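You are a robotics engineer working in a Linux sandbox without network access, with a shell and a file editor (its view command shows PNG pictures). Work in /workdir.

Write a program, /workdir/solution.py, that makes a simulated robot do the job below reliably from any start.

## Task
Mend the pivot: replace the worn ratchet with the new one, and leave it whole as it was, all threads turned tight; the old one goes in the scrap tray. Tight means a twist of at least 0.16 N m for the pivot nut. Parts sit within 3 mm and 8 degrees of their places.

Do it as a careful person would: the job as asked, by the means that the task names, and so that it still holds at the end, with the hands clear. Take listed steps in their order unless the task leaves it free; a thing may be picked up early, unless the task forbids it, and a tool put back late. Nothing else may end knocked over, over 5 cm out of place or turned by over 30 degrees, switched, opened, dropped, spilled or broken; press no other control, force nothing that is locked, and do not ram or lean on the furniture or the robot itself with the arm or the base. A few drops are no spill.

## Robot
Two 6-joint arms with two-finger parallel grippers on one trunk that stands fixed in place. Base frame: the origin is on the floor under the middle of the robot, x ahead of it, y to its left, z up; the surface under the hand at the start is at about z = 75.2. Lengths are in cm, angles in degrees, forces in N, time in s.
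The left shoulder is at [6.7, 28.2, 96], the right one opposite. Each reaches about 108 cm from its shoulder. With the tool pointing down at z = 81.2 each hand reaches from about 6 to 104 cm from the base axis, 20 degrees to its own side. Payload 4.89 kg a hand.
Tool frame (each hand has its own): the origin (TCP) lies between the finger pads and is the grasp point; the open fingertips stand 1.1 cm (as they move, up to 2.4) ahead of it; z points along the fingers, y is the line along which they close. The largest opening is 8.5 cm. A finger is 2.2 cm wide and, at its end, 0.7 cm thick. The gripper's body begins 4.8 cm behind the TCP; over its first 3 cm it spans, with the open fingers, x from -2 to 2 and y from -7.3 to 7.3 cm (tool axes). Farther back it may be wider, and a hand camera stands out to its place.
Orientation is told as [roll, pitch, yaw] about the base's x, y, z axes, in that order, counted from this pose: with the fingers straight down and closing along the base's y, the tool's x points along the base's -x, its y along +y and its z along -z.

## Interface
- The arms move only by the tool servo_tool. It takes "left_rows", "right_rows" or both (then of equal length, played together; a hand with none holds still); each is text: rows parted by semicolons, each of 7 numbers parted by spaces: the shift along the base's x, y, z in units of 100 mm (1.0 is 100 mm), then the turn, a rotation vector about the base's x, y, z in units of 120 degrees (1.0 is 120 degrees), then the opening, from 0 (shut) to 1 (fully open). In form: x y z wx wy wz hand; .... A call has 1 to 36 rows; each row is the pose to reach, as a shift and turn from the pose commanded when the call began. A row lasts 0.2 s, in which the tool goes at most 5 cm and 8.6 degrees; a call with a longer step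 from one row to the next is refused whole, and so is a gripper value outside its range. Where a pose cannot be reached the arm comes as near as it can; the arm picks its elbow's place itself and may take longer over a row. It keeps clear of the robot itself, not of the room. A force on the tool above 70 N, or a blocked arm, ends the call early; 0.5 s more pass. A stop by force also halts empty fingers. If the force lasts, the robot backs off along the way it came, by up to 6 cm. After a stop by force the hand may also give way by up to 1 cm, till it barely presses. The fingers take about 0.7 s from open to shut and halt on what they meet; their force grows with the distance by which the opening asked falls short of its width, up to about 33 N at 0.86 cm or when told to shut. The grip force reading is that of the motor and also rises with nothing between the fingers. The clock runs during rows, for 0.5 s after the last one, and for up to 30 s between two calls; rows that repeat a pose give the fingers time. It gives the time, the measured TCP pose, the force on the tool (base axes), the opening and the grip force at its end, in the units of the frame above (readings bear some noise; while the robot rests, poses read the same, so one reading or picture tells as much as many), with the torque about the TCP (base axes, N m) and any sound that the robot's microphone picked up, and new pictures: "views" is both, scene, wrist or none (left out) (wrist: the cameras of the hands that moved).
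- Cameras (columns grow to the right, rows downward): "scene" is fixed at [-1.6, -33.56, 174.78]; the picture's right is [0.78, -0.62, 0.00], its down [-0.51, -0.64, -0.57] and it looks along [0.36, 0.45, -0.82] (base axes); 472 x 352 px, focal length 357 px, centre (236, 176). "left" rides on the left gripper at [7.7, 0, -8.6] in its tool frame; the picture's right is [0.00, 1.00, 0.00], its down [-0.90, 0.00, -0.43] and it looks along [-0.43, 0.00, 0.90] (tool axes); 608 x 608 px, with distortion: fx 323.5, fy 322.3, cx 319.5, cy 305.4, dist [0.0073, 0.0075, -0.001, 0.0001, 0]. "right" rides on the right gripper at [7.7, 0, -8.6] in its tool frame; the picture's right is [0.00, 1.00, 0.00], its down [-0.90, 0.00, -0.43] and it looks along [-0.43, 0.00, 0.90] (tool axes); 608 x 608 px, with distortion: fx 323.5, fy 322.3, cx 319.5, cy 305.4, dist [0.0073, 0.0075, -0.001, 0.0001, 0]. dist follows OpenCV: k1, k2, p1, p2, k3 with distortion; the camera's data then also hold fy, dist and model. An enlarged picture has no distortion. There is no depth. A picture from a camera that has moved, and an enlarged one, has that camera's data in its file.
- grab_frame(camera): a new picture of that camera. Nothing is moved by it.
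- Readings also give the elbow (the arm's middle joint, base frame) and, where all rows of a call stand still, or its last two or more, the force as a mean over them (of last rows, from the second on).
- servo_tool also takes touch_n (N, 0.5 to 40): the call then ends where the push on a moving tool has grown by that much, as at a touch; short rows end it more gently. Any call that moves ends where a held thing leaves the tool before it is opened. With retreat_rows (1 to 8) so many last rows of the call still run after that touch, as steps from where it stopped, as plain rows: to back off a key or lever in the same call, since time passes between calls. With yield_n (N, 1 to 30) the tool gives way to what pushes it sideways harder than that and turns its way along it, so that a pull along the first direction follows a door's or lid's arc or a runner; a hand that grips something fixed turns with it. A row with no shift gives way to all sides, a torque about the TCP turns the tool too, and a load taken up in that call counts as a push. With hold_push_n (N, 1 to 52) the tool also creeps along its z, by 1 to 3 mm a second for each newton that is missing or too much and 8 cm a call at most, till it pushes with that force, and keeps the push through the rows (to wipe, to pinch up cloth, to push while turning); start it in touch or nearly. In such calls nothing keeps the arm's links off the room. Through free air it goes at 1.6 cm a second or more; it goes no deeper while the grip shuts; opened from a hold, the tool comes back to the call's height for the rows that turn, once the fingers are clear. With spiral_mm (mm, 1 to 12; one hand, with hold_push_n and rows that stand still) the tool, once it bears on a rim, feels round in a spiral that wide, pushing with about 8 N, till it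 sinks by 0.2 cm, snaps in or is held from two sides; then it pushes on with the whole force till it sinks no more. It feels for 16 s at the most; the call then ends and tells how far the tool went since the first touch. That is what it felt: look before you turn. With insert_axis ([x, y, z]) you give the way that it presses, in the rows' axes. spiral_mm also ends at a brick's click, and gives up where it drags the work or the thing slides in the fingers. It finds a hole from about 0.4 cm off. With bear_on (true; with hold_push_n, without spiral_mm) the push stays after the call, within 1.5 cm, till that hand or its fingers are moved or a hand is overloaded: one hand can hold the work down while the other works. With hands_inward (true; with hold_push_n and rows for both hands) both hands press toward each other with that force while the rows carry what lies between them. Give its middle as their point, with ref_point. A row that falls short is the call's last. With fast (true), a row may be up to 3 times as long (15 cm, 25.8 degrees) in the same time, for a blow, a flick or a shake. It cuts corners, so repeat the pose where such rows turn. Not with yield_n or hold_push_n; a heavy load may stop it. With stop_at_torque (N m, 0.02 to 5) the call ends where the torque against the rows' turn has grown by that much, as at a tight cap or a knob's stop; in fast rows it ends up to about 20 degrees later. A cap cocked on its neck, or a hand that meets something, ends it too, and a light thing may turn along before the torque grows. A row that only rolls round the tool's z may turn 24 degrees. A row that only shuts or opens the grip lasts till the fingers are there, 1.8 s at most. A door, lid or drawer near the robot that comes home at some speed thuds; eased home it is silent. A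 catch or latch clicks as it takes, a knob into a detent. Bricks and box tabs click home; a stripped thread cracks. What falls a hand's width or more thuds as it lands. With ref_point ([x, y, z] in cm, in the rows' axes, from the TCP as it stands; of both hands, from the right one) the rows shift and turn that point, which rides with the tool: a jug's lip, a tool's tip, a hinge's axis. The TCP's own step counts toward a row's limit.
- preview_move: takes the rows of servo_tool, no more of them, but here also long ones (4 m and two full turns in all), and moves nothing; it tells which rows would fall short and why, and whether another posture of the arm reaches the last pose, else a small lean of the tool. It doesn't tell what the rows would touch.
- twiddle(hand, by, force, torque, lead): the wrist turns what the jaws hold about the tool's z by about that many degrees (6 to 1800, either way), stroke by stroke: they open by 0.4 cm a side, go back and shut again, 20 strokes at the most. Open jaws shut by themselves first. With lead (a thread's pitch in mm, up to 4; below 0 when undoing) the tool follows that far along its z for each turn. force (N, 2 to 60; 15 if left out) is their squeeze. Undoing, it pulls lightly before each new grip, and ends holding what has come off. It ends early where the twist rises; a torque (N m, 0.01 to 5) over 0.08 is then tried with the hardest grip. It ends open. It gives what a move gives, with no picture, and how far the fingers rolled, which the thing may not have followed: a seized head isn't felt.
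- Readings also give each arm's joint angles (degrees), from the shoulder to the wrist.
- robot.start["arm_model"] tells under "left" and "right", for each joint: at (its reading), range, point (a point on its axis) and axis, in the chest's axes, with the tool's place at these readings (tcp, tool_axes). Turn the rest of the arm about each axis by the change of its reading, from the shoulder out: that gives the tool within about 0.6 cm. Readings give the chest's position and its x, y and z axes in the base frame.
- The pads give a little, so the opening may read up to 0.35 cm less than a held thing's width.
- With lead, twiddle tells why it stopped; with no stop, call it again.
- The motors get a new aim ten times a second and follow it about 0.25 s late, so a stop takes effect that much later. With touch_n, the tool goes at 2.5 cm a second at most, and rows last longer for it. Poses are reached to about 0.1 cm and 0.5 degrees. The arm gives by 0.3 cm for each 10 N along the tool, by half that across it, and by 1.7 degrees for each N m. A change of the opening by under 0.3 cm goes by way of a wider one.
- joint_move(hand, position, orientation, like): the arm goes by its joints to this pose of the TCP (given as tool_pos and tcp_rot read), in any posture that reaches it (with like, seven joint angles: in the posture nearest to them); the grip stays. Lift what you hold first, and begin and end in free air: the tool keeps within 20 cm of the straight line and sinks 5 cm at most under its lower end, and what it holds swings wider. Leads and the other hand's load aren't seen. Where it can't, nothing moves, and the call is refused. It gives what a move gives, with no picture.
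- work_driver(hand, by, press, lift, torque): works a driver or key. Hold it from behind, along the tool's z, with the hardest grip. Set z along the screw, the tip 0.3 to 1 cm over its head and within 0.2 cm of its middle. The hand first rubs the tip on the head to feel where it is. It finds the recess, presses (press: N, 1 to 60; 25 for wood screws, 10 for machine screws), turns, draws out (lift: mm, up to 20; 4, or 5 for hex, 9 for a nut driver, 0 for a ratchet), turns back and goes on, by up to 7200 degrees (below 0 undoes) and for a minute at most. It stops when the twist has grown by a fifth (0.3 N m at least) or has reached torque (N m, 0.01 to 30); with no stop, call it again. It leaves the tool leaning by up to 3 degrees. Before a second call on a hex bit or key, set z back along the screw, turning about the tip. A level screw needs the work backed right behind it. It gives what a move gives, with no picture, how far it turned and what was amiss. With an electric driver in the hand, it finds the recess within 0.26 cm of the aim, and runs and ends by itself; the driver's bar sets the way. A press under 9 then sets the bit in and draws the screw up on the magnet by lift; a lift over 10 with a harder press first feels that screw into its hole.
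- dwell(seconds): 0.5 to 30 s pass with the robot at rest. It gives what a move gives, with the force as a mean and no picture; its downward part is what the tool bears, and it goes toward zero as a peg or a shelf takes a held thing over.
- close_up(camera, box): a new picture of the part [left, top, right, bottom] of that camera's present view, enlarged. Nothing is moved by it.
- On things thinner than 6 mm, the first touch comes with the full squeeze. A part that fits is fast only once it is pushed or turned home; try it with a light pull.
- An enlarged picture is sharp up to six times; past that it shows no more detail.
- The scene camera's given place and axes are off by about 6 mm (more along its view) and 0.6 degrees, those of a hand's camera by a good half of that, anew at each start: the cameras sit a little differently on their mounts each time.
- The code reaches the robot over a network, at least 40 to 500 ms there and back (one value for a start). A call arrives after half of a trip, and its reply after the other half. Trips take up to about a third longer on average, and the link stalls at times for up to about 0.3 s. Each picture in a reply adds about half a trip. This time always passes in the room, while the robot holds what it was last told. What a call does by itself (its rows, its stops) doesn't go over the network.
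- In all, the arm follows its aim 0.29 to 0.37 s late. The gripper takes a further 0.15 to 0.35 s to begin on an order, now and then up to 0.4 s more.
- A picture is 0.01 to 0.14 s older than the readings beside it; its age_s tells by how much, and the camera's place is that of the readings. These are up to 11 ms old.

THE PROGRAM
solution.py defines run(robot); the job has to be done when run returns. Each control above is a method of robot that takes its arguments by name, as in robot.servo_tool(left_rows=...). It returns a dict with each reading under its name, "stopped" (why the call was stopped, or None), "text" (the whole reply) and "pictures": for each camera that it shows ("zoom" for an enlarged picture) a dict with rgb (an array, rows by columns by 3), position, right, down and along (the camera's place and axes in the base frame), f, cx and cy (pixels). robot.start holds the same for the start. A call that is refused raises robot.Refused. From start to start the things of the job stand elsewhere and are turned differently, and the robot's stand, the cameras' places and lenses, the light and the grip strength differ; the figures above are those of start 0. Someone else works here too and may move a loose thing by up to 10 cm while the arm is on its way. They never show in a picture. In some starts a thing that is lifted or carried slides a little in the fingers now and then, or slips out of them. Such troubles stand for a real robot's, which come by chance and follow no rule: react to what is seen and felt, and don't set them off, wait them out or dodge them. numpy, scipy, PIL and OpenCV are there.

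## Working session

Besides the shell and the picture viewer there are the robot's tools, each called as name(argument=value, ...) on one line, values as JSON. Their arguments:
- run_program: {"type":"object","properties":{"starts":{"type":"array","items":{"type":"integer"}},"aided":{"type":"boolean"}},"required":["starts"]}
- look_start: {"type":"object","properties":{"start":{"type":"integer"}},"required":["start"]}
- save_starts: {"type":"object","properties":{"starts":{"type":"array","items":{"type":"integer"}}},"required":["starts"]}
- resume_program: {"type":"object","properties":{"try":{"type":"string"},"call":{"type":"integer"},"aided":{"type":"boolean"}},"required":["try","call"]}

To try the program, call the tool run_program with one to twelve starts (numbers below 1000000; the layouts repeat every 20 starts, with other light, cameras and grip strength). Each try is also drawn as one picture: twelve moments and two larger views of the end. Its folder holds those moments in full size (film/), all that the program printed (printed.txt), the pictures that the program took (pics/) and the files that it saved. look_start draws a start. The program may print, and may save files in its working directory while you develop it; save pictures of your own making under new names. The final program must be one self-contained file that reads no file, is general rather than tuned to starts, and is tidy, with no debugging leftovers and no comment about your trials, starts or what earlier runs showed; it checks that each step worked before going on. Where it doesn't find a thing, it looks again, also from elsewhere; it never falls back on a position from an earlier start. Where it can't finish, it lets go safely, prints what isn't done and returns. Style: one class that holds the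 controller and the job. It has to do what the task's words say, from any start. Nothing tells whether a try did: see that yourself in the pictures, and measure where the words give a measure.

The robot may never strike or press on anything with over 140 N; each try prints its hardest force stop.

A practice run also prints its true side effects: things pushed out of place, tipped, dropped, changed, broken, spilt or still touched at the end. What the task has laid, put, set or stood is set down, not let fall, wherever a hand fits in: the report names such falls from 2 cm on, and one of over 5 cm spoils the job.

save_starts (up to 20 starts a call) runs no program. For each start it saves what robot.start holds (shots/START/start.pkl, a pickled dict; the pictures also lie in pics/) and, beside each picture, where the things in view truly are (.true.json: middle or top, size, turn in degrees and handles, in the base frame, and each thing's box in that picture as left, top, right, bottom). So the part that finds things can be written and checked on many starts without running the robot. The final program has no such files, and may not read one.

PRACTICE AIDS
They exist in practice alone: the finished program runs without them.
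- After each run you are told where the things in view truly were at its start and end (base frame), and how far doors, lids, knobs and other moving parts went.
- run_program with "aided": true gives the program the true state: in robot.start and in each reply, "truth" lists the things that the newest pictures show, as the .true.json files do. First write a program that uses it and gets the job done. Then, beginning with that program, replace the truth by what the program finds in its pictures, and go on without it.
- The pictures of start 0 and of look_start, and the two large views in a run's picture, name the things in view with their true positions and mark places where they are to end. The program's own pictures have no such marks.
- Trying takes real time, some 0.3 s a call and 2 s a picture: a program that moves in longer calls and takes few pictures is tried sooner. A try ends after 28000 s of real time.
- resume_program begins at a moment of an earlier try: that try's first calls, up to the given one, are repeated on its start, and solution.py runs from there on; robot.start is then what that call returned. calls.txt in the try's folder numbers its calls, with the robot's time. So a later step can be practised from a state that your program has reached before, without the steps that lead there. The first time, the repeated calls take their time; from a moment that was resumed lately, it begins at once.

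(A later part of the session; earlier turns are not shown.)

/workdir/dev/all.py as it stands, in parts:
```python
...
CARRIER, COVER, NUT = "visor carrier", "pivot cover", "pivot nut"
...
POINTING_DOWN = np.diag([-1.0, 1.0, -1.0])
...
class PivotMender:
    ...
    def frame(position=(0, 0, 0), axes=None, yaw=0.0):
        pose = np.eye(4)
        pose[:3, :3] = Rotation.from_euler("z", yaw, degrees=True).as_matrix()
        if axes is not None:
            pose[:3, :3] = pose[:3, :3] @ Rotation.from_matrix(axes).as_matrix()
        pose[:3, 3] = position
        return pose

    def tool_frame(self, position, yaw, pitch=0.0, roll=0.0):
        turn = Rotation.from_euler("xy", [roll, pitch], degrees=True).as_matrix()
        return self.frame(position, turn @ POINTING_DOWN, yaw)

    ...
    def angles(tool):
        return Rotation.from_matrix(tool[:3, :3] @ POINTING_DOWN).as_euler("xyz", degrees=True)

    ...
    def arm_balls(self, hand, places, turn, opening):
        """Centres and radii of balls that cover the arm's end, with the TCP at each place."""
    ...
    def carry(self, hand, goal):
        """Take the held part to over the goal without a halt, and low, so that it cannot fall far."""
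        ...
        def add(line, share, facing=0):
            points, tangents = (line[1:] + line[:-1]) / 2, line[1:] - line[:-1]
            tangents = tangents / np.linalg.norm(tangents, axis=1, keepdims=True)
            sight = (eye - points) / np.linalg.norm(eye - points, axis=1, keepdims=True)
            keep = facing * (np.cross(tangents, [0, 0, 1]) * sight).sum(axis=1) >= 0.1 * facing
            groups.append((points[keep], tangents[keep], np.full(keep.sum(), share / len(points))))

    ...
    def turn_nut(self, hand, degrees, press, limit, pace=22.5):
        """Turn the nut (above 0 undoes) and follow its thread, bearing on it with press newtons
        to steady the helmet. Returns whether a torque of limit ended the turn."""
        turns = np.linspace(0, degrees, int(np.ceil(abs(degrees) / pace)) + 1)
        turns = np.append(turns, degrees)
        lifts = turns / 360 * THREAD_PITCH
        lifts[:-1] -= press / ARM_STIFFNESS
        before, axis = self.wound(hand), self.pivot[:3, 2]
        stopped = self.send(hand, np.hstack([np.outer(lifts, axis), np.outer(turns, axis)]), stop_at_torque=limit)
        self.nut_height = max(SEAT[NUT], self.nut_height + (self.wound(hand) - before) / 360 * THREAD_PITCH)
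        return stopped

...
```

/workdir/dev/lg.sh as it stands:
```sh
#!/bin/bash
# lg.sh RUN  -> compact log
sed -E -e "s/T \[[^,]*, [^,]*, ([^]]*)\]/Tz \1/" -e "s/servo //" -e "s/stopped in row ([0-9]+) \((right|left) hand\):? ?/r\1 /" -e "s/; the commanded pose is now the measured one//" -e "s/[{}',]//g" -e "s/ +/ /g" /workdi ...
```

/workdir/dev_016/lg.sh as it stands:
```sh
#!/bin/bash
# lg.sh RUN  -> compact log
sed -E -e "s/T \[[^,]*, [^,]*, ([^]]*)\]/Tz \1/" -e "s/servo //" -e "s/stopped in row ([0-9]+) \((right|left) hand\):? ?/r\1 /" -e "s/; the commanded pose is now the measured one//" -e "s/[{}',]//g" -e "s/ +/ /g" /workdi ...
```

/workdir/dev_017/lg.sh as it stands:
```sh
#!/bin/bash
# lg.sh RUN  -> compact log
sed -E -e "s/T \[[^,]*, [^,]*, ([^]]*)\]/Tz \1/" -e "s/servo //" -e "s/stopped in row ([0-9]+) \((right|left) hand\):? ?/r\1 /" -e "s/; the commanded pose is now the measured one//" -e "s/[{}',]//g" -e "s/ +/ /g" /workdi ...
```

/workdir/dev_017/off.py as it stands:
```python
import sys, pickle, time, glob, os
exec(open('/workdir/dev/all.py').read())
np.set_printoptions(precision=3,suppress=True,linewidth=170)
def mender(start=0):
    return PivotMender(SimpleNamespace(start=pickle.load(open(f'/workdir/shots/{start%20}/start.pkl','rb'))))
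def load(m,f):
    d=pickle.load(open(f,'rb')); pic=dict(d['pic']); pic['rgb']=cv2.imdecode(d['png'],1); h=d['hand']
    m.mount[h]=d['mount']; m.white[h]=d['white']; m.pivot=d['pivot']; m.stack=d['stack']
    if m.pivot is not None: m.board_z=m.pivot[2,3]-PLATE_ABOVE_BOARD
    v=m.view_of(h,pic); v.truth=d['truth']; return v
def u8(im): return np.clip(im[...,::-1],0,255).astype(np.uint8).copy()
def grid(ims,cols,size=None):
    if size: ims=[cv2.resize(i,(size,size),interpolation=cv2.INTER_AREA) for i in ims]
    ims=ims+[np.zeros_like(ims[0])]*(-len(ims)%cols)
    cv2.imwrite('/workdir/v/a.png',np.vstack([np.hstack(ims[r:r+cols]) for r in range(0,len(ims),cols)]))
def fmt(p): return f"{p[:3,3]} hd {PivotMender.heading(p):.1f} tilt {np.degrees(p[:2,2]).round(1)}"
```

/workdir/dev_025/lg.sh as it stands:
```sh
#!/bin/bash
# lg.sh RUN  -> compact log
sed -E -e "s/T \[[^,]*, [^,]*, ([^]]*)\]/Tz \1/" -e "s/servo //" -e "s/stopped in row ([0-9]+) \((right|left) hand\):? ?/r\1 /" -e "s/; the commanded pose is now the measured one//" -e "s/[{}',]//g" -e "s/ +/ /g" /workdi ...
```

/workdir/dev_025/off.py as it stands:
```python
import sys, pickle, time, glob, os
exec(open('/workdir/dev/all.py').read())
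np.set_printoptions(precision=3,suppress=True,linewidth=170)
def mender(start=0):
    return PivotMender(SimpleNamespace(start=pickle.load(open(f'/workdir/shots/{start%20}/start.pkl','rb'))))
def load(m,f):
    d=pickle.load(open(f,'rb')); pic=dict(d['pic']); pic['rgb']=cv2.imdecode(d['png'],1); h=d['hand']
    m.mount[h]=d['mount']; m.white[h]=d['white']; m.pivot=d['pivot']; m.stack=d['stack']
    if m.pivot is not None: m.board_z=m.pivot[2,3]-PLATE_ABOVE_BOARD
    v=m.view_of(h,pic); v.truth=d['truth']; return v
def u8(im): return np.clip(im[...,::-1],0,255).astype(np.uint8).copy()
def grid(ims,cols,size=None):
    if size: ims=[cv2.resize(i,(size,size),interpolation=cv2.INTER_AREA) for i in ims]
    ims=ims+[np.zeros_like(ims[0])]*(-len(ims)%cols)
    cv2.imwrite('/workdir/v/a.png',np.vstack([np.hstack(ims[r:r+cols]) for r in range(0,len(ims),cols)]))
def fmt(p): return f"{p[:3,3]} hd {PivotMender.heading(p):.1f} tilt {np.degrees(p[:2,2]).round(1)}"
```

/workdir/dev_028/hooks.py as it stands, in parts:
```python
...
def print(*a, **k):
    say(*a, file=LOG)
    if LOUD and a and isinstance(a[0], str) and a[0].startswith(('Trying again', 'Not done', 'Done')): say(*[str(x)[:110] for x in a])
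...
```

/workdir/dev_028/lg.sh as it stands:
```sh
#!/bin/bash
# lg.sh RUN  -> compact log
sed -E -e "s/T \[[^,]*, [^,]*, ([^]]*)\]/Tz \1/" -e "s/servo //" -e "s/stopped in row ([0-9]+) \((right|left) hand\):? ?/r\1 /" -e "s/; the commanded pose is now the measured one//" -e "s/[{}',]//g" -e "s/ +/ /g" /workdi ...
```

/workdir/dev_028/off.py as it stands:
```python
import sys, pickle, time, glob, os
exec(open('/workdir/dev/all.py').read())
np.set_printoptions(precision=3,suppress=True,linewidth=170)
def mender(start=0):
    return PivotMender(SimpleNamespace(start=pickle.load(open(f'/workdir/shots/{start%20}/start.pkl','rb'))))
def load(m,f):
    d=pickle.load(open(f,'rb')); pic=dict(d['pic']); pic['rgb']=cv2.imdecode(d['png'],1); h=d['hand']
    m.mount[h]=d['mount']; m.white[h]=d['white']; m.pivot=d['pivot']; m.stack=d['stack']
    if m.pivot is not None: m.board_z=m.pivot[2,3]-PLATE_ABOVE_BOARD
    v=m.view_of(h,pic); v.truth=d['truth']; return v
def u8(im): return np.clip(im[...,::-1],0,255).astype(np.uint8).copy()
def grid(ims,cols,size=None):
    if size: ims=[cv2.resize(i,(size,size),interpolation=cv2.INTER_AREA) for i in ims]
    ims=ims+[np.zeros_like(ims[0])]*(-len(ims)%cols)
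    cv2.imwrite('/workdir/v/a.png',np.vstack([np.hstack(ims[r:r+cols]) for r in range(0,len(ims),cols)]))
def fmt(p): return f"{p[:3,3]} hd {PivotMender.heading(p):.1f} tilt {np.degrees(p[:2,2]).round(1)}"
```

```bash
cd /workdir; dev/lg.sh 029_start5 200 | awk '/^#73 /,/^#110 /' | cut -c1-160 | sed -E 's/\(truth/(tr/; s/ touch_n://; s/stop_at_torque/sat/' | head -60;  grep "^== " runs/029_start5/log.txt | sed -E 's/.*(state[0-9]+).*pivot (\[.*)/\1 \2/' | head -12
```

```text
state023 [ 47.72   -0.515 102.984] hd 90.7 tilt [1.2 0.7]
state041 [ 47.787  -0.468 103.079] hd 90.7 tilt [1.1 0.9]
state065 [ 47.787  -0.468 103.079] hd 90.7 tilt [1.1 0.9]
state071 [ 47.787  -0.468 103.079] hd 90.7 tilt [1.1 0.9]
state116 [ 47.816  -0.451 103.079] hd 90.7 tilt [1.1 0.9]
state133 [ 48.143  -1.253 103.085] hd 90.7 tilt [1.1 0.9]
state148 [ 48.098  -1.081 103.083] hd 90.7 tilt [1.1 0.9]
state166 [ 48.03   -1.155 103.086] hd 90.7 tilt [1.1 0.9]
state185 [ 48.059  -1.166 103.085] hd 90.7 tilt [1.1 0.9]
state258 [ 48.098  -1.276 103.082] hd 91.3 tilt [1.1 0.9]
```

```bash
cd /workdir; dev/lg.sh 029_start5 200 | awk '/step 2:/,/step 3:/' | cut -c1-150 | sed -E 's/\(truth/(tr/; s/ touch_n://; s/stop_at_torque/sat/' | sed -n '4,42p'
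```

```text
 see v[75] pivot nut: match 0.91 support 0.67 [ 47.869 -0.408 105.759] hd 90.7 tilt [1. 1.] (tr [47.9 -0.5 106.3] -90.0 1)
#76 t=123 r [48.12 -0.55 109.86] [1.1 1.0 91.0] F [-0.5 -0.1 -0.2] Tz 0.04 o 3.74 g 0.1 8.0 
#77 t=125 r [48.03 -0.61 108.45] [1.1 1.1 91.0] F [-0.1 0.6 -0.6] Tz 0.01 o 3.74 g 0.0 4.0 
#78 t=128 r [48.04 -0.6 108.34] [-0.9 -1.0 -89.4] F [-0.8 -0.2 -0.2] Tz -0.02 o 3.62 g 0.1 
#79 t=129 r [47.95 -0.53 108.33] [-1.0 -1.0 -89.3] F [-0.9 -0.4 -0.3] Tz 0.02 o 2.58 g 42.1 
#80 t=131 r [47.95 -0.55 108.43] [-1.3 -0.6 -66.7] F [0.1 0.2 -0.1] Tz -0.01 o 3.55 g 0.1 
#81 t=133 r [47.95 -0.52 108.44] [-1.3 -0.6 -66.6] F [1.0 -0.1 -0.2] Tz 0.02 o 2.4 g 41.7 
#82 t=136 r [48.1 -0.53 108.52] [0.7 -1.7 -168.6] F [-2.9 0.9 0.6] Tz -0.01 o 2.4 g 42.6 sat: 0.4 
#83 t=141 r [47.99 -0.61 108.48] [-0.4 -1.3 -123.7] F [0.4 0.2 -0.4] Tz 0.0 o 3.58 g 0.1 
#84 t=142 r [47.91 -0.52 108.41] [-0.5 -1.3 -123.6] F [-0.1 0.3 0.2] Tz 0.01 o 3.58 g 0.0 
#85 t=143 r [47.92 -0.53 108.37] [-0.4 -1.3 -123.6] F [0.2 0.8 0.2] Tz 0.0 o 2.41 g 41.9 
#86 t=147 r [47.91 -0.49 108.46] [0.9 -1.4 -168.5] F [-0.5 -0.5 0.4] Tz -0.01 o 2.41 g 42.1 sat: 0.4 
#87 t=151 r [47.93 -0.45 108.46] [-0.5 -1.3 -123.2] F [-0.5 0.6 0.5] Tz 0.0 o 3.6 g 0.0 
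#88 t=152 r [47.97 -0.45 108.49] [-0.4 -1.3 -123.3] F [1.2 -2.5 1.1] Tz 0.02 o 2.4 g 42.2 
#89 t=156 r [47.99 -0.49 108.58] [0.8 -1.2 -168.5] F [2.1 -1.1 -0.3] Tz -0.02 o 2.4 g 41.7 sat: 0.4 
#90 t=160 r [47.98 -0.45 108.56] [-0.4 -1.4 -123.2] F [-0.1 -0.3 0.8] Tz 0.02 o 3.63 g 0.1 
#91 t=161 r [47.98 -0.45 108.65] [-0.5 -1.4 -123.3] F [0.4 -0.2 -0.3] Tz 0.0 o 3.63 g 0.2 
#92 t=163 r [47.98 -0.46 108.65] [-0.4 -1.4 -123.3] F [0.0 0.4 0.1] Tz -0.01 o 2.4 g 41.7 
#93 t=167 r [48.0 -0.48 108.73] [0.7 -1.2 -168.5] F [-0.7 0.7 0.8] Tz -0.02 o 2.4 g 42.3 sat: 0.4 
#94 t=171 r [48.02 -0.45 108.87] [-0.5 -1.3 -123.6] F [-0.2 -0.2 -0.4] Tz -0.05 o 3.6 g 0.0 
#95 t=172 r [48.01 -0.46 108.86] [-0.5 -1.3 -123.5] F [0.2 -0.1 0.5] Tz 0.05 o 2.4 g 41.9 
#96 t=177 r [47.95 -0.53 108.91] [0.7 -1.2 -168.2] F [0.5 1.6 0.5] Tz -0.05 o 2.4 g 41.6 sat: 0.4 
#97 t=181 r [47.93 -0.52 108.87] [-0.4 -1.4 -123.2] F [-0.2 0.2 0.0] Tz -0.02 o 3.59 g 0.0 
#98 t=182 r [47.93 -0.53 108.87] [-0.4 -1.4 -123.2] F [0.2 -0.7 0.8] Tz 0.04 o 2.39 g 41.3 
#99 t=186 r [47.97 -0.52 108.96] [0.7 -1.5 -168.3] F [-1.9 1.0 1.8] Tz -0.04 o 2.39 g 42.1 sat: 0.4 
#100 t=190 r [47.97 -0.55 108.9] [-0.5 -1.5 -123.5] F [0.0 0.9 -0.4] Tz 0.0 o 3.57 g 0.1 
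#101 t=192 r [47.91 -0.56 108.92] [-0.4 -1.4 -123.4] F [-0.7 0.9 0.2] Tz 0.01 o 2.38 g 41.7 
#102 t=196 r [47.92 -0.53 109.05] [0.7 -1.6 -168.3] F [-0.6 3.0 0.4] Tz -0.01 o 2.38 g 42.3 sat: 0.2 
#103 t=197 r [47.92 -0.46 109.02] [0.8 -1.6 -168.4] F [0.3 1.8 0.1] Tz -0.01 o 2.38 g 42.0 3.0 STOP r3 touch 
#104 t=201 r [47.91 -0.6 108.89] [-0.2 -1.3 -123.3] F [0.1 0.8 0.1] Tz 0.0 o 3.59 g 0.0 
#105 t=202 r [47.93 -0.6 108.89] [-0.4 -1.3 -123.4] F [-1.3 0.9 0.8] Tz -0.01 o 2.42 g 42.0 
#106 t=206 r [47.99 -0.64 109.02] [0.7 -1.3 -168.0] F [-1.9 -2.1 -0.5] Tz -0.01 o 2.42 g 41.8 sat: 0.2 
#107 t=208 r [48.0 -0.53 109.52] [0.6 -1.2 -168.3] F [0.3 0.8 0.2] Tz 0.01 o 2.42 g 42.4 3.0 
#108 t=209 r [48.0 -0.53 109.52] [0.6 -1.2 -168.3] F [-0.4 0.0 -1.4] Tz -0.01 o 2.42 g 41.5 
#109 t=211 r [48.05 -0.47 110.23] [0.6 -1.2 -168.3] F [1.1 -0.1 0.0] Tz 0.0 o 2.42 g 41.5 8.0 
 parking pivot nut [ 13.49 -47.632 -27.249] 90.0
#110 t=216 r [61.33 -48.17 86.89] [0.0 0.0 90.0] F [0.6 -0.2 -0.6] Tz -0.03 o 2.42 g 41.4 
#111 t=218 r [61.25 -48.35 82.43] [-0.1 0.0 90.1] F [-0.1 0.4 -0.6] Tz -0.01 o 2.42 g 41.4 8.0 
#112 t=220 r [61.38 -48.18 79.65] [-0.1 0.0 90.1] F [0.8 -0.6 0.6] Tz -0.01 o 2.42 g 42.0 3.0 
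```

```bash
cd /workdir; cat > dev/helm2.py <<'EOF'
import glob,re,sys,numpy as np
for run in sys.argv[1:]:
  for d in sorted(glob.glob(f'/workdir/runs/{run}_start*'),key=lambda s:int(s.split('start')[-1])):
    try: L=open(d+'/log.txt').read()
    except: continue
    P=[np.array([float(x) for x in m.groups()[1:3]]) for m in re.finditer(r'== state(\d+).*pivot \[ *([-\d.]+) +([-\d.]+) +([-\d.]+) *\]',L)]
    D=np.diff(P[2:],axis=0)
    print(d.split('/')[-1].ljust(12),' '.join(f'{np.hypot(*x):.2f}' if np.hypot(*x)<0.25 else f'[{x[0]:+.1f},{x[1]:+.1f}]' for x in D))
EOF
python3 dev/helm2.py 021 022 023 024 025 029
```

```text
021_start0   
022_start0   
023_start0   
024_start0   
024_start1   
024_start2   
024_start3   
024_start4   
024_start5   
024_start6   
024_start7   
024_start8   
024_start9   
024_start10  
024_start11  
025_start0   0.00 0.09 0.13 0.04 0.05 0.16
025_start1   0.00 0.02 0.06 0.02 0.09
025_start2   0.00 0.05 [+0.2,+0.3] 0.11 0.03 0.15 [-0.0,-0.3] 0.12 0.10 0.04 0.17
025_start3   0.00 0.09 0.24 0.12 0.03 0.07
025_start4   0.00 0.01 0.04 0.01 0.00 0.12 0.11
025_start5   0.00 0.04
025_start6   0.00 0.01 0.06 0.05 0.04 0.06 0.15 0.09 0.08 0.09
025_start7   0.00 0.10 0.16
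025_start8   0.00 0.05 0.12
025_start9   0.00 0.01 0.04 0.02 0.03 [+0.2,+0.2] 0.23 0.08 0.08 0.04
025_start10  0.00 0.02 0.11 0.04 0.06 0.18 0.08 0.07 0.00 0.07 0.02
025_start11  0.00 0.01 0.06 0.02 0.06 0.14 0.11
029_start0   0.00 0.12 0.11 0.06 0.10 0.11 0.15 0.02
029_start1   0.00 0.05 0.04 0.10 0.06 0.24 [-0.0,-0.3]
029_start2   0.00 0.08 [+0.2,+0.2] 0.02 0.05 0.19 0.20
029_start3   0.00
029_start4   0.00 0.02 0.05 0.04 0.03 0.19 0.16 0.03 0.09 0.10 0.19
029_start5   0.00 0.03 [+0.3,-0.8] 0.18 0.10 0.03 0.12
029_start6   0.00 0.02 0.04 0.05 0.05 0.22 0.12 0.11 0.04 0.07 0.08
029_start7   0.00 0.08 0.18 0.03 0.06 0.15 0.17 0.10 0.09 0.10 0.13
029_start8   0.00 0.00 0.03 0.05 0.04 0.15 0.20 0.10 0.07 0.07 [+0.1,-0.3]
029_start9   0.00 0.01 0.06 0.01 0.03 0.12 0.11 0.09 0.13 0.08 0.13
029_start10  0.00 0.02 0.10 0.01
029_start11  0.00 0.00 [+0.2,-0.7] 0.04 0.08 0.02 0.09 0.10 0.05 0.07 [+0.0,-0.3]
```

```bash
cd /workdir; for s in 11 9 1 5; do echo start $s; dev/lg.sh 029_start$s 200 | awk '/step 2:/,/step 3:/' | cut -c1-150 | sed -E 's/\(truth/(tr/; s/ touch_n://; s/stop_at_torque/sat/' | grep -B5 -A1 -m1 parking; done; ls runs/029_start5/film | head -20
```

```text
start 11
#102 t=218 r [48.07 -0.49 108.95] [-0.3 -1.0 -123.5] F [3.2 -1.5 0.0] Tz 0.04 o 2.42 g 39.1 
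#103 t=222 r [48.05 -0.43 109.13] [0.3 -1.1 -168.1] F [3.4 -1.7 1.8] Tz 0.0 o 2.42 g 38.9 sat: 0.2 
#104 t=224 r [48.04 -0.42 109.54] [0.3 -1.3 -168.5] F [0.4 0.6 -0.7] Tz -0.03 o 2.42 g 38.3 3.0 
#105 t=225 r [48.05 -0.42 109.54] [0.3 -1.3 -168.5] F [-0.3 0.8 -0.5] Tz -0.03 o 2.42 g 38.6 
#106 t=226 r [48.04 -0.45 110.29] [0.3 -1.3 -168.5] F [0.4 0.4 0.3] Tz 0.03 o 2.42 g 38.5 8.0 
 parking pivot nut [ 13.52 -47.551 -27.25 ] 90.0
#107 t=231 r [59.02 -38.85 86.97] [0.0 -0.3 109.3] F [-0.1 -0.2 0.5] Tz 0.01 o 4.93 g 0.1 
start 9
#100 t=220 r [47.98 -0.52 109.02] [-0.5 -1.5 -123.2] F [-0.1 -0.3 -0.7] Tz 0.0 o 2.39 g 40.7 
#101 t=224 r [47.99 -0.53 109.03] [0.5 -1.3 -168.6] F [-1.5 1.8 1.0] Tz 0.01 o 2.39 g 40.7 sat: 0.2 
#102 t=226 r [47.99 -0.55 109.56] [0.6 -1.3 -168.6] F [0.5 0.2 -0.3] Tz 0.0 o 2.39 g 40.5 3.0 
#103 t=227 r [48.0 -0.55 109.56] [0.6 -1.3 -168.6] F [0.1 -0.4 0.4] Tz -0.01 o 2.39 g 40.3 
#104 t=229 r [48.0 -0.56 110.35] [0.6 -1.3 -168.6] F [0.0 0.5 -0.5] Tz 0.04 o 2.39 g 41.2 8.0 
 parking pivot nut [ 15.595 -47.603 -27.25 ] 90.0
#105 t=233 r [56.73 -27.5 86.9] [0.1 -0.8 134.4] F [-0.4 -0.6 -0.1] Tz 0.01 o 4.91 g 0.1 heard: thud
start 1
#101 t=228 r [47.97 -0.51 108.93] [-0.7 -1.5 -123.4] F [2.8 -1.7 -0.5] Tz 0.01 o 2.39 g 38.6 
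#102 t=232 r [47.94 -0.49 109.03] [0.6 -1.2 -168.5] F [2.3 -0.1 0.0] Tz -0.01 o 2.39 g 38.9 sat: 0.2 
#103 t=234 r [47.89 -0.53 109.57] [0.6 -1.2 -168.6] F [-0.3 0.5 -0.6] Tz 0.01 o 2.39 g 38.9 3.0 
#104 t=236 r [47.89 -0.53 109.56] [0.6 -1.2 -168.6] F [0.3 0.5 -0.4] Tz 0.03 o 2.39 g 38.9 
#105 t=237 r [47.96 -0.52 110.28] [0.6 -1.2 -168.6] F [-0.3 -1.0 0.4] Tz 0.03 o 2.39 g 38.1 8.0 
 parking pivot nut [ 13.625 -47.551 -27.249] 90.0
#106 t=242 r [61.46 -48.19 86.98] [0.1 0.2 90.4] F [0.0 0.0 -0.2] Tz -0.01 o 2.39 g 38.5 
start 5
#105 t=202 r [47.93 -0.6 108.89] [-0.4 -1.3 -123.4] F [-1.3 0.9 0.8] Tz -0.01 o 2.42 g 42.0 
#106 t=206 r [47.99 -0.64 109.02] [0.7 -1.3 -168.0] F [-1.9 -2.1 -0.5] Tz -0.01 o 2.42 g 41.8 sat: 0.2 
#107 t=208 r [48.0 -0.53 109.52] [0.6 -1.2 -168.3] F [0.3 0.8 0.2] Tz 0.01 o 2.42 g 42.4 3.0 
#108 t=209 r [48.0 -0.53 109.52] [0.6 -1.2 -168.3] F [-0.4 0.0 -1.4] Tz -0.01 o 2.42 g 41.5 
#109 t=211 r [48.05 -0.47 110.23] [0.6 -1.2 -168.3] F [1.1 -0.1 0.0] Tz 0.0 o 2.42 g 41.5 8.0 
 parking pivot nut [ 13.49 -47.632 -27.249] 90.0
#110 t=216 r [61.33 -48.17 86.89] [0.0 0.0 90.0] F [0.6 -0.2 -0.6] Tz -0.03 o 2.42 g 41.4 
00_0s.png
01_47s.png
02_108s.png
03_181s.png
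04_289s.png
05_449s.png
06_623s.png
07_809s.png
08_1000s.png
09_1232s.png
10_1516s.png
11_1731s.png
```

```bash
cd /workdir; for s in 5 1 10; do echo start $s; dev/lg.sh 029_start$s 200 | awk '/step 2:/,/step 3:/' | cut -c1-150 | sed -E 's/\(truth/(tr/; s/ touch_n://; s/stop_at_torque/sat/' | grep -A8 -m1 parking | tail -5; done
python3 - <<'EOF'
exec(open('/workdir/dev/off.py').read())
m=mender(1); 
st=pickle.load(open('/workdir/runs/029_start5/state071.pkl','rb')); vars(m).update(st)
m.held['right']=NUT; m.hold['right']=m.frame((0,0,2.64),POINTING_DOWN)
m.aim['right']=m.tool_frame((48.05,-0.47,110.23),-168.3,-1.2,0.6)
m.reading['right_joint angles']=[30,0,0,0,0,0,-160]
m.follow=lambda hand,poses,**k: [print(p[:3,3]-m.pivot[:3,3],m.angles(p).round(0)) for p in poses]
m.carry('right',m.tool_frame((61.3,-48.1,82.4),90))
EOF
```

```text
start 5
#113 t=224 r [61.34 -48.18 77.59] [-0.1 0.0 90.1] F [0.1 -0.4 -0.1] Tz 0.0 o 2.42 g 42.3 3.0 STOP r16 touch 
#114 t=225 r [61.34 -48.19 77.59] [-0.1 0.0 90.1] F [0.5 0.1 0.6] Tz 0.01 o 3.52 g 0.1 
#115 t=227 r [61.42 -48.24 81.5] [-0.1 0.0 90.1] F [0.4 0.7 0.1] Tz 0.04 o 3.52 g 0.0 
 see v[116] pivot nut: match 0.76 support 0.78 [ 61.286 -48.314 74.823] hd 90.1 tilt [-0.3 2.7] (tr [61.3 -48.5 75.5] 112.0 0)
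== state116 real 464s stack [worn ratchet damper ring visor carrier pivot cover] held right: None left: None pivot [ 47.816 -0.451 103.079] hd 90.7 ti
start 1
#109 t=251 r [61.33 -48.13 77.61] [0.0 0.2 90.0] F [-0.2 0.2 0.9] Tz -0.02 o 2.39 g 38.5 3.0 STOP r16 touch 
#110 t=253 r [61.33 -48.13 77.61] [0.2 -0.3 90.0] F [0.1 0.4 0.6] Tz 0.0 o 3.53 g 0.2 
#111 t=254 r [61.31 -48.21 81.57] [0.2 -0.3 90.0] F [0.3 -0.4 0.4] Tz -0.02 o 3.53 g 0.1 
 see v[112] pivot nut: match 0.78 support 0.75 [ 61.417 -48.09 74.843] hd 90.0 tilt [0.6 2.6] (tr [61.3 -48.1 75.5] 112.0 0)
== state112 real 485s stack [worn ratchet damper ring visor carrier pivot cover] held right: None left: None pivot [ 47.977 -0.612 103.082] hd 90.3 ti
start 10
#109 t=234 r [61.41 -43.13 77.57] [0.1 -0.1 89.8] F [-0.5 0.5 -0.1] Tz -0.03 o 2.41 g 40.5 3.0 STOP r16 touch 
#110 t=235 r [61.41 -43.14 77.57] [0.2 -0.1 89.8] F [0.6 0.0 -0.6] Tz -0.02 o 3.49 g 0.1 
#111 t=237 r [61.28 -43.19 81.68] [0.1 -0.1 89.8] F [0.3 -0.4 -0.9] Tz -0.01 o 3.49 g 0.0 
 see v[112] pivot nut: match 0.81 support 0.77 [ 61.403 -43.021 74.852] hd 89.8 tilt [-0.1 2.5] (tr [61.4 -43.1 75.5] 112.0 0)
== state112 real 456s stack [worn ratchet damper ring visor carrier pivot cover] held right: None left: None pivot [ 47.925 4.502 103.098] hd 89.5 til
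[ 1.305 -3.747  7.3  ] [   1.   -1. -176.]
[ 2.194 -6.94   6.389] [  1.  -1. 177.]
[ 2.877 -9.396  3.679] [  0.  -1. 172.]
[  3.898 -13.068   1.481] [  0.  -1. 164.]
[  4.689 -15.91   -1.757] [  0.  -1. 158.]
[  5.295 -18.09   -5.493] [  0.  -1. 153.]
[  5.852 -20.09   -9.32 ] [  0.  -1. 149.]
[  6.154 -21.178 -13.571] [  0.  -1. 146.]
[  6.712 -23.183 -16.2  ] [  0.  -1. 142.]
[  7.754 -26.929 -16.2  ] [  0.  -1. 134.]
[  8.796 -30.675 -16.2  ] [  0.  -0. 126.]
[  9.838 -34.422 -16.2  ] [  0.  -0. 118.]
[ 10.881 -38.168 -16.2  ] [  0.  -0. 110.]
[ 11.923 -41.914 -16.2  ] [  0.  -0. 102.]
[ 12.965 -45.66  -16.2  ] [ 0. -0. 94.]
[ 13.513 -47.632 -16.2  ] [ 0.  0. 90.]
```

```bash
cd /workdir; diff <(sed -n '/def helmet_hull/,$p' dev_025/p1_head.py) <(sed -n '/def helmet_hull/,$p' dev/p1_head.py) | cut -c1-140; diff <(sed -n '/def carry/,/def withdraw/p' dev_025/p2_motion.py) <(sed -n '/def carry/,/def withdraw/p' dev/p2_motion.py) | cut -c1-140; ls runs/026_start20 runs/029_start5 | grep -v "^[vo][0-9]\|^state" | head -30
```

```text
13,14c13,14
<     def gaps(self, hand, places, turn, opening):
<         """The gap between the helmet and the arm, with the TCP at each place."""
---
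>     def arm_balls(self, hand, places, turn, opening):
>         """Centres and radii of balls that cover the arm's end, with the TCP at each place."""
38,39c38,39
<         centres = np.array(centres + links + forearm)
<         radii = np.array(radii + [4.7] * len(links) + [7.2] * len(forearm))
---
>         radii += [4.7] * len(links) + [7.2] * len(forearm)
>         return np.array(centres + links + forearm), np.array(radii)[:, None]
40a41,42
>     def helmet_gaps(self, centres, radii):
>         """The gap between the helmet and the arm, for each of its places."""
45c47
<         return (np.where(inside, -distance, distance) - radii[:, None]).min(axis=0)
---
>         return (np.where(inside, -distance, distance) - radii).min(axis=0)
48c50
<         """The least gap to the helmet on the way down and then in along the tool to that pose."""
---
>         """The least gap to the helmet or a fixture on the way down and then in along the tool to that pose."""
51c53,56
<         return float(self.gaps(hand, np.vstack([run_in, above]), tool[:3, :3], opening).min())
---
>         centres, radii = self.arm_balls(hand, np.vstack([run_in, above]), tool[:3, :3], opening)
>         gaps = [np.linalg.norm(centres - np.clip(centres, *box), axis=-1) - radii
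>                 for box in FIXTURES + self.pivot[:3, 3]]
>         return float(min(np.min(gaps), self.helmet_gaps(centres, radii).min()))
58c63
<         clear = self.gaps(hand, places, tool[:3, :3], WIDTH[name]) > 1.5
---
>         clear = self.helmet_gaps(*self.arm_balls(hand, places, tool[:3, :3], WIDTH[name])) > 1.5
62d66
< 
3c3,5
<         self.back_out(hand)
---
>         if self.lean(self.aim[hand]) > ASKEW:
>             self.withdraw(hand)
>             self.move(hand, self.tool_frame(self.aim[hand][:3, 3], self.angles(self.aim[hand])[2]))
18,24d19
< 
<     def back_out(self, hand):
<         """Draw a leaning tool out from under the helmet, along its axis."""
<         tool = self.tool(hand)
<         short = self.board_z + RUN_IN + 2.0 - tool[2, 3]
<         if self.lean(tool) > ASKEW and short > 0.5:
<             self.slide(hand, short * tool[:3, 2] / tool[2, 2], 1.5)
runs/026_start20:
calls.txt
film
film.png
pics
printed.txt
solution.py

runs/029_start5:
calls.txt
film
film.png
log.txt
pics
printed.txt
solution.py
```

```bash
cd /workdir; grep -h "pivot nut: match.*in tool" runs/0{16,17,18,19,20,25,27,28,29}_start*/log.txt 2>/dev/null | sed -E 's/.*support ([0-9.]+).*in tool \[ *([-0-9.]+) +([-0-9.]+) +([-0-9.]+) *\].*/\2/' | sort -n | tr '\n' ' '; echo; python3 - <<'EOF'
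exec(open('/workdir/dev/off.py').read())
m=mender(1); st=pickle.load(open('/workdir/runs/029_start5/state071.pkl','rb')); vars(m).update(st)
base=np.add(m.robot.start["arm_model"]['right']["point"][0], m.reading["chest position"]); print(base)
for p,yaw,pitch in (((32.87,-44.71,78.31),89,0),((29.5,-43.2,83.9),-48,0),((28.2,-42.7,85.25),62,0),((25.32,-17.71,96.88),45.8,-35.9),((29.33,-12.38,92.11),46.6,-36),((31,-29,79),0,0),((26,-19,79),0,0),((26,-29,79),0,0),((29.5,-43.2,77.4),0,22),((29.5,-43.2,77.4),0,12),((29.5,-43.2,77.4),90,-36),((24,-43.2,77.4),0,36)):
    t=m.tool_frame(p,yaw,pitch); c,r=m.arm_balls('right',t[None,:3,3],t[:3,:3],5); print(p,yaw,pitch,np.linalg.norm(c[-4,0]-base).round(1),(c[-4,0]-base).round(1), (t[:3,3]-24.2*t[:3,2]).round(1))
EOF
dev/lg.sh 029_start7 200 | awk '/^#222 /,/^#250 /' | grep -E "plan|^#23[3-6]|Trying" | cut -c1-120; dev/lg.sh 029_start8 200 | awk '/^#257 /,/^#290 /' | grep -E "plan|^#2(69|7[0-2])|Trying"| cut -c1-120
```

```text
-0.286 -0.258 -0.241 -0.201 -0.185 -0.171 -0.154 -0.145 -0.132 -0.12 -0.109 -0.107 -0.085 -0.073 -0.062 -0.041 -0.037 -0.029 -0.026 -0.021 -0.021 -0.021 0.004 0.025 0.027 0.028 0.029 0.034 0.046 0.12 0.187 0.206 
[  6.01 -42.    95.99]
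(32.87, -44.71, 78.31) 89 0 14.9 [10.9 -7.8  6.5] [ 32.9 -44.7 102.5]
(29.5, -43.2, 83.9) -48 0 15.3 [ 7.4 -5.7 12.1] [ 29.5 -43.2 108.1]
(28.2, -42.7, 85.25) 62 0 15.5 [ 6.  -4.8 13.5] [ 28.2 -42.7 109.4]
(25.32, -17.71, 96.88) 45.8 -35.9 15.8 [ 1.6  0.1 15.7] [ 15.4 -27.9 116.5]
(29.33, -12.38, 92.11) 46.6 -36 15.0 [10.3  3.8 10.2] [ 19.6 -22.7 111.7]
(31, -29, 79) 0 0 16.4 [14.8 -0.2  7.2] [ 31.  -29.  103.2]
(26, -19, 79) 0 0 18.8 [16.   6.8  7.2] [ 26.  -19.  103.2]
(26, -29, 79) 0 0 12.1 [ 9.7 -0.2  7.2] [ 26.  -29.  103.2]
(29.5, -43.2, 77.4) 0 22 21.5 [18.2 -9.   7.3] [ 38.6 -43.2  99.8]
(29.5, -43.2, 77.4) 0 12 16.8 [13.3 -7.8  6.9] [ 34.5 -43.2 101.1]
(29.5, -43.2, 77.4) 90 -36 17.5 [  7.7 -14.3   6.4] [ 29.5 -57.4  97. ]
(24, -43.2, 77.4) 0 36 21.9 [18.7 -9.4  6.4] [ 38.2 -43.2  97. ]
Trying again: let go of the new ratchet on purpose.
 plan new ratchet [-12.749 -12.16 -27.265] right 45.744922530568374 36.0
#234 t=577 r [25.3 -17.61 111.83] [0.1 -36.1 45.7] F [-1.0 0.5 -0.1] Tz 0.0 o 6.08 g 0.0 
#235 t=584 r [25.32 -17.71 96.88] [0.1 -35.9 45.8] F [0.8 -0.5 -0.5] Tz 0.04 o 6.08 g 0.0 touch_n: 8.0 
Trying again: the right hand cannot go that way.
#236 t=585 r [25.32 -17.66 111.79] [-0.1 -36.0 45.8] F [-0.5 0.0 0.2] Tz -0.02 o 6.08 g 0.1 
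 plan new ratchet [-12.75 -12.127 -27.273] right 90.70183945858014 36.0
Trying again: let go of the new ratchet on purpose.
 plan new ratchet [-13.61 -11.411 -27.235] right 46.59783497610886 36.0
#269 t=713 r [29.85 -11.75 111.88] [0.1 -36.2 46.5] F [0.9 -0.3 -0.6] Tz 0.0 o 6.07 g 0.0 
#270 t=714 r [29.3 -12.21 111.86] [0.0 -36.0 46.5] F [-0.3 0.0 0.1] Tz -0.04 o 6.07 g 0.0 
#271 t=723 r [29.33 -12.38 92.11] [0.0 -36.0 46.6] F [-0.7 -0.5 0.7] Tz 0.01 o 6.07 g 0.1 touch_n: 8.0 
Trying again: the right hand cannot go that way.
#272 t=726 r [29.5 -12.4 111.85] [0.0 -35.9 46.6] F [-0.3 0.4 0.4] Tz 0.0 o 6.07 g 0.0 
 plan new ratchet [-13.645 -11.357 -27.294] right 16.641796326049985 36.0
```

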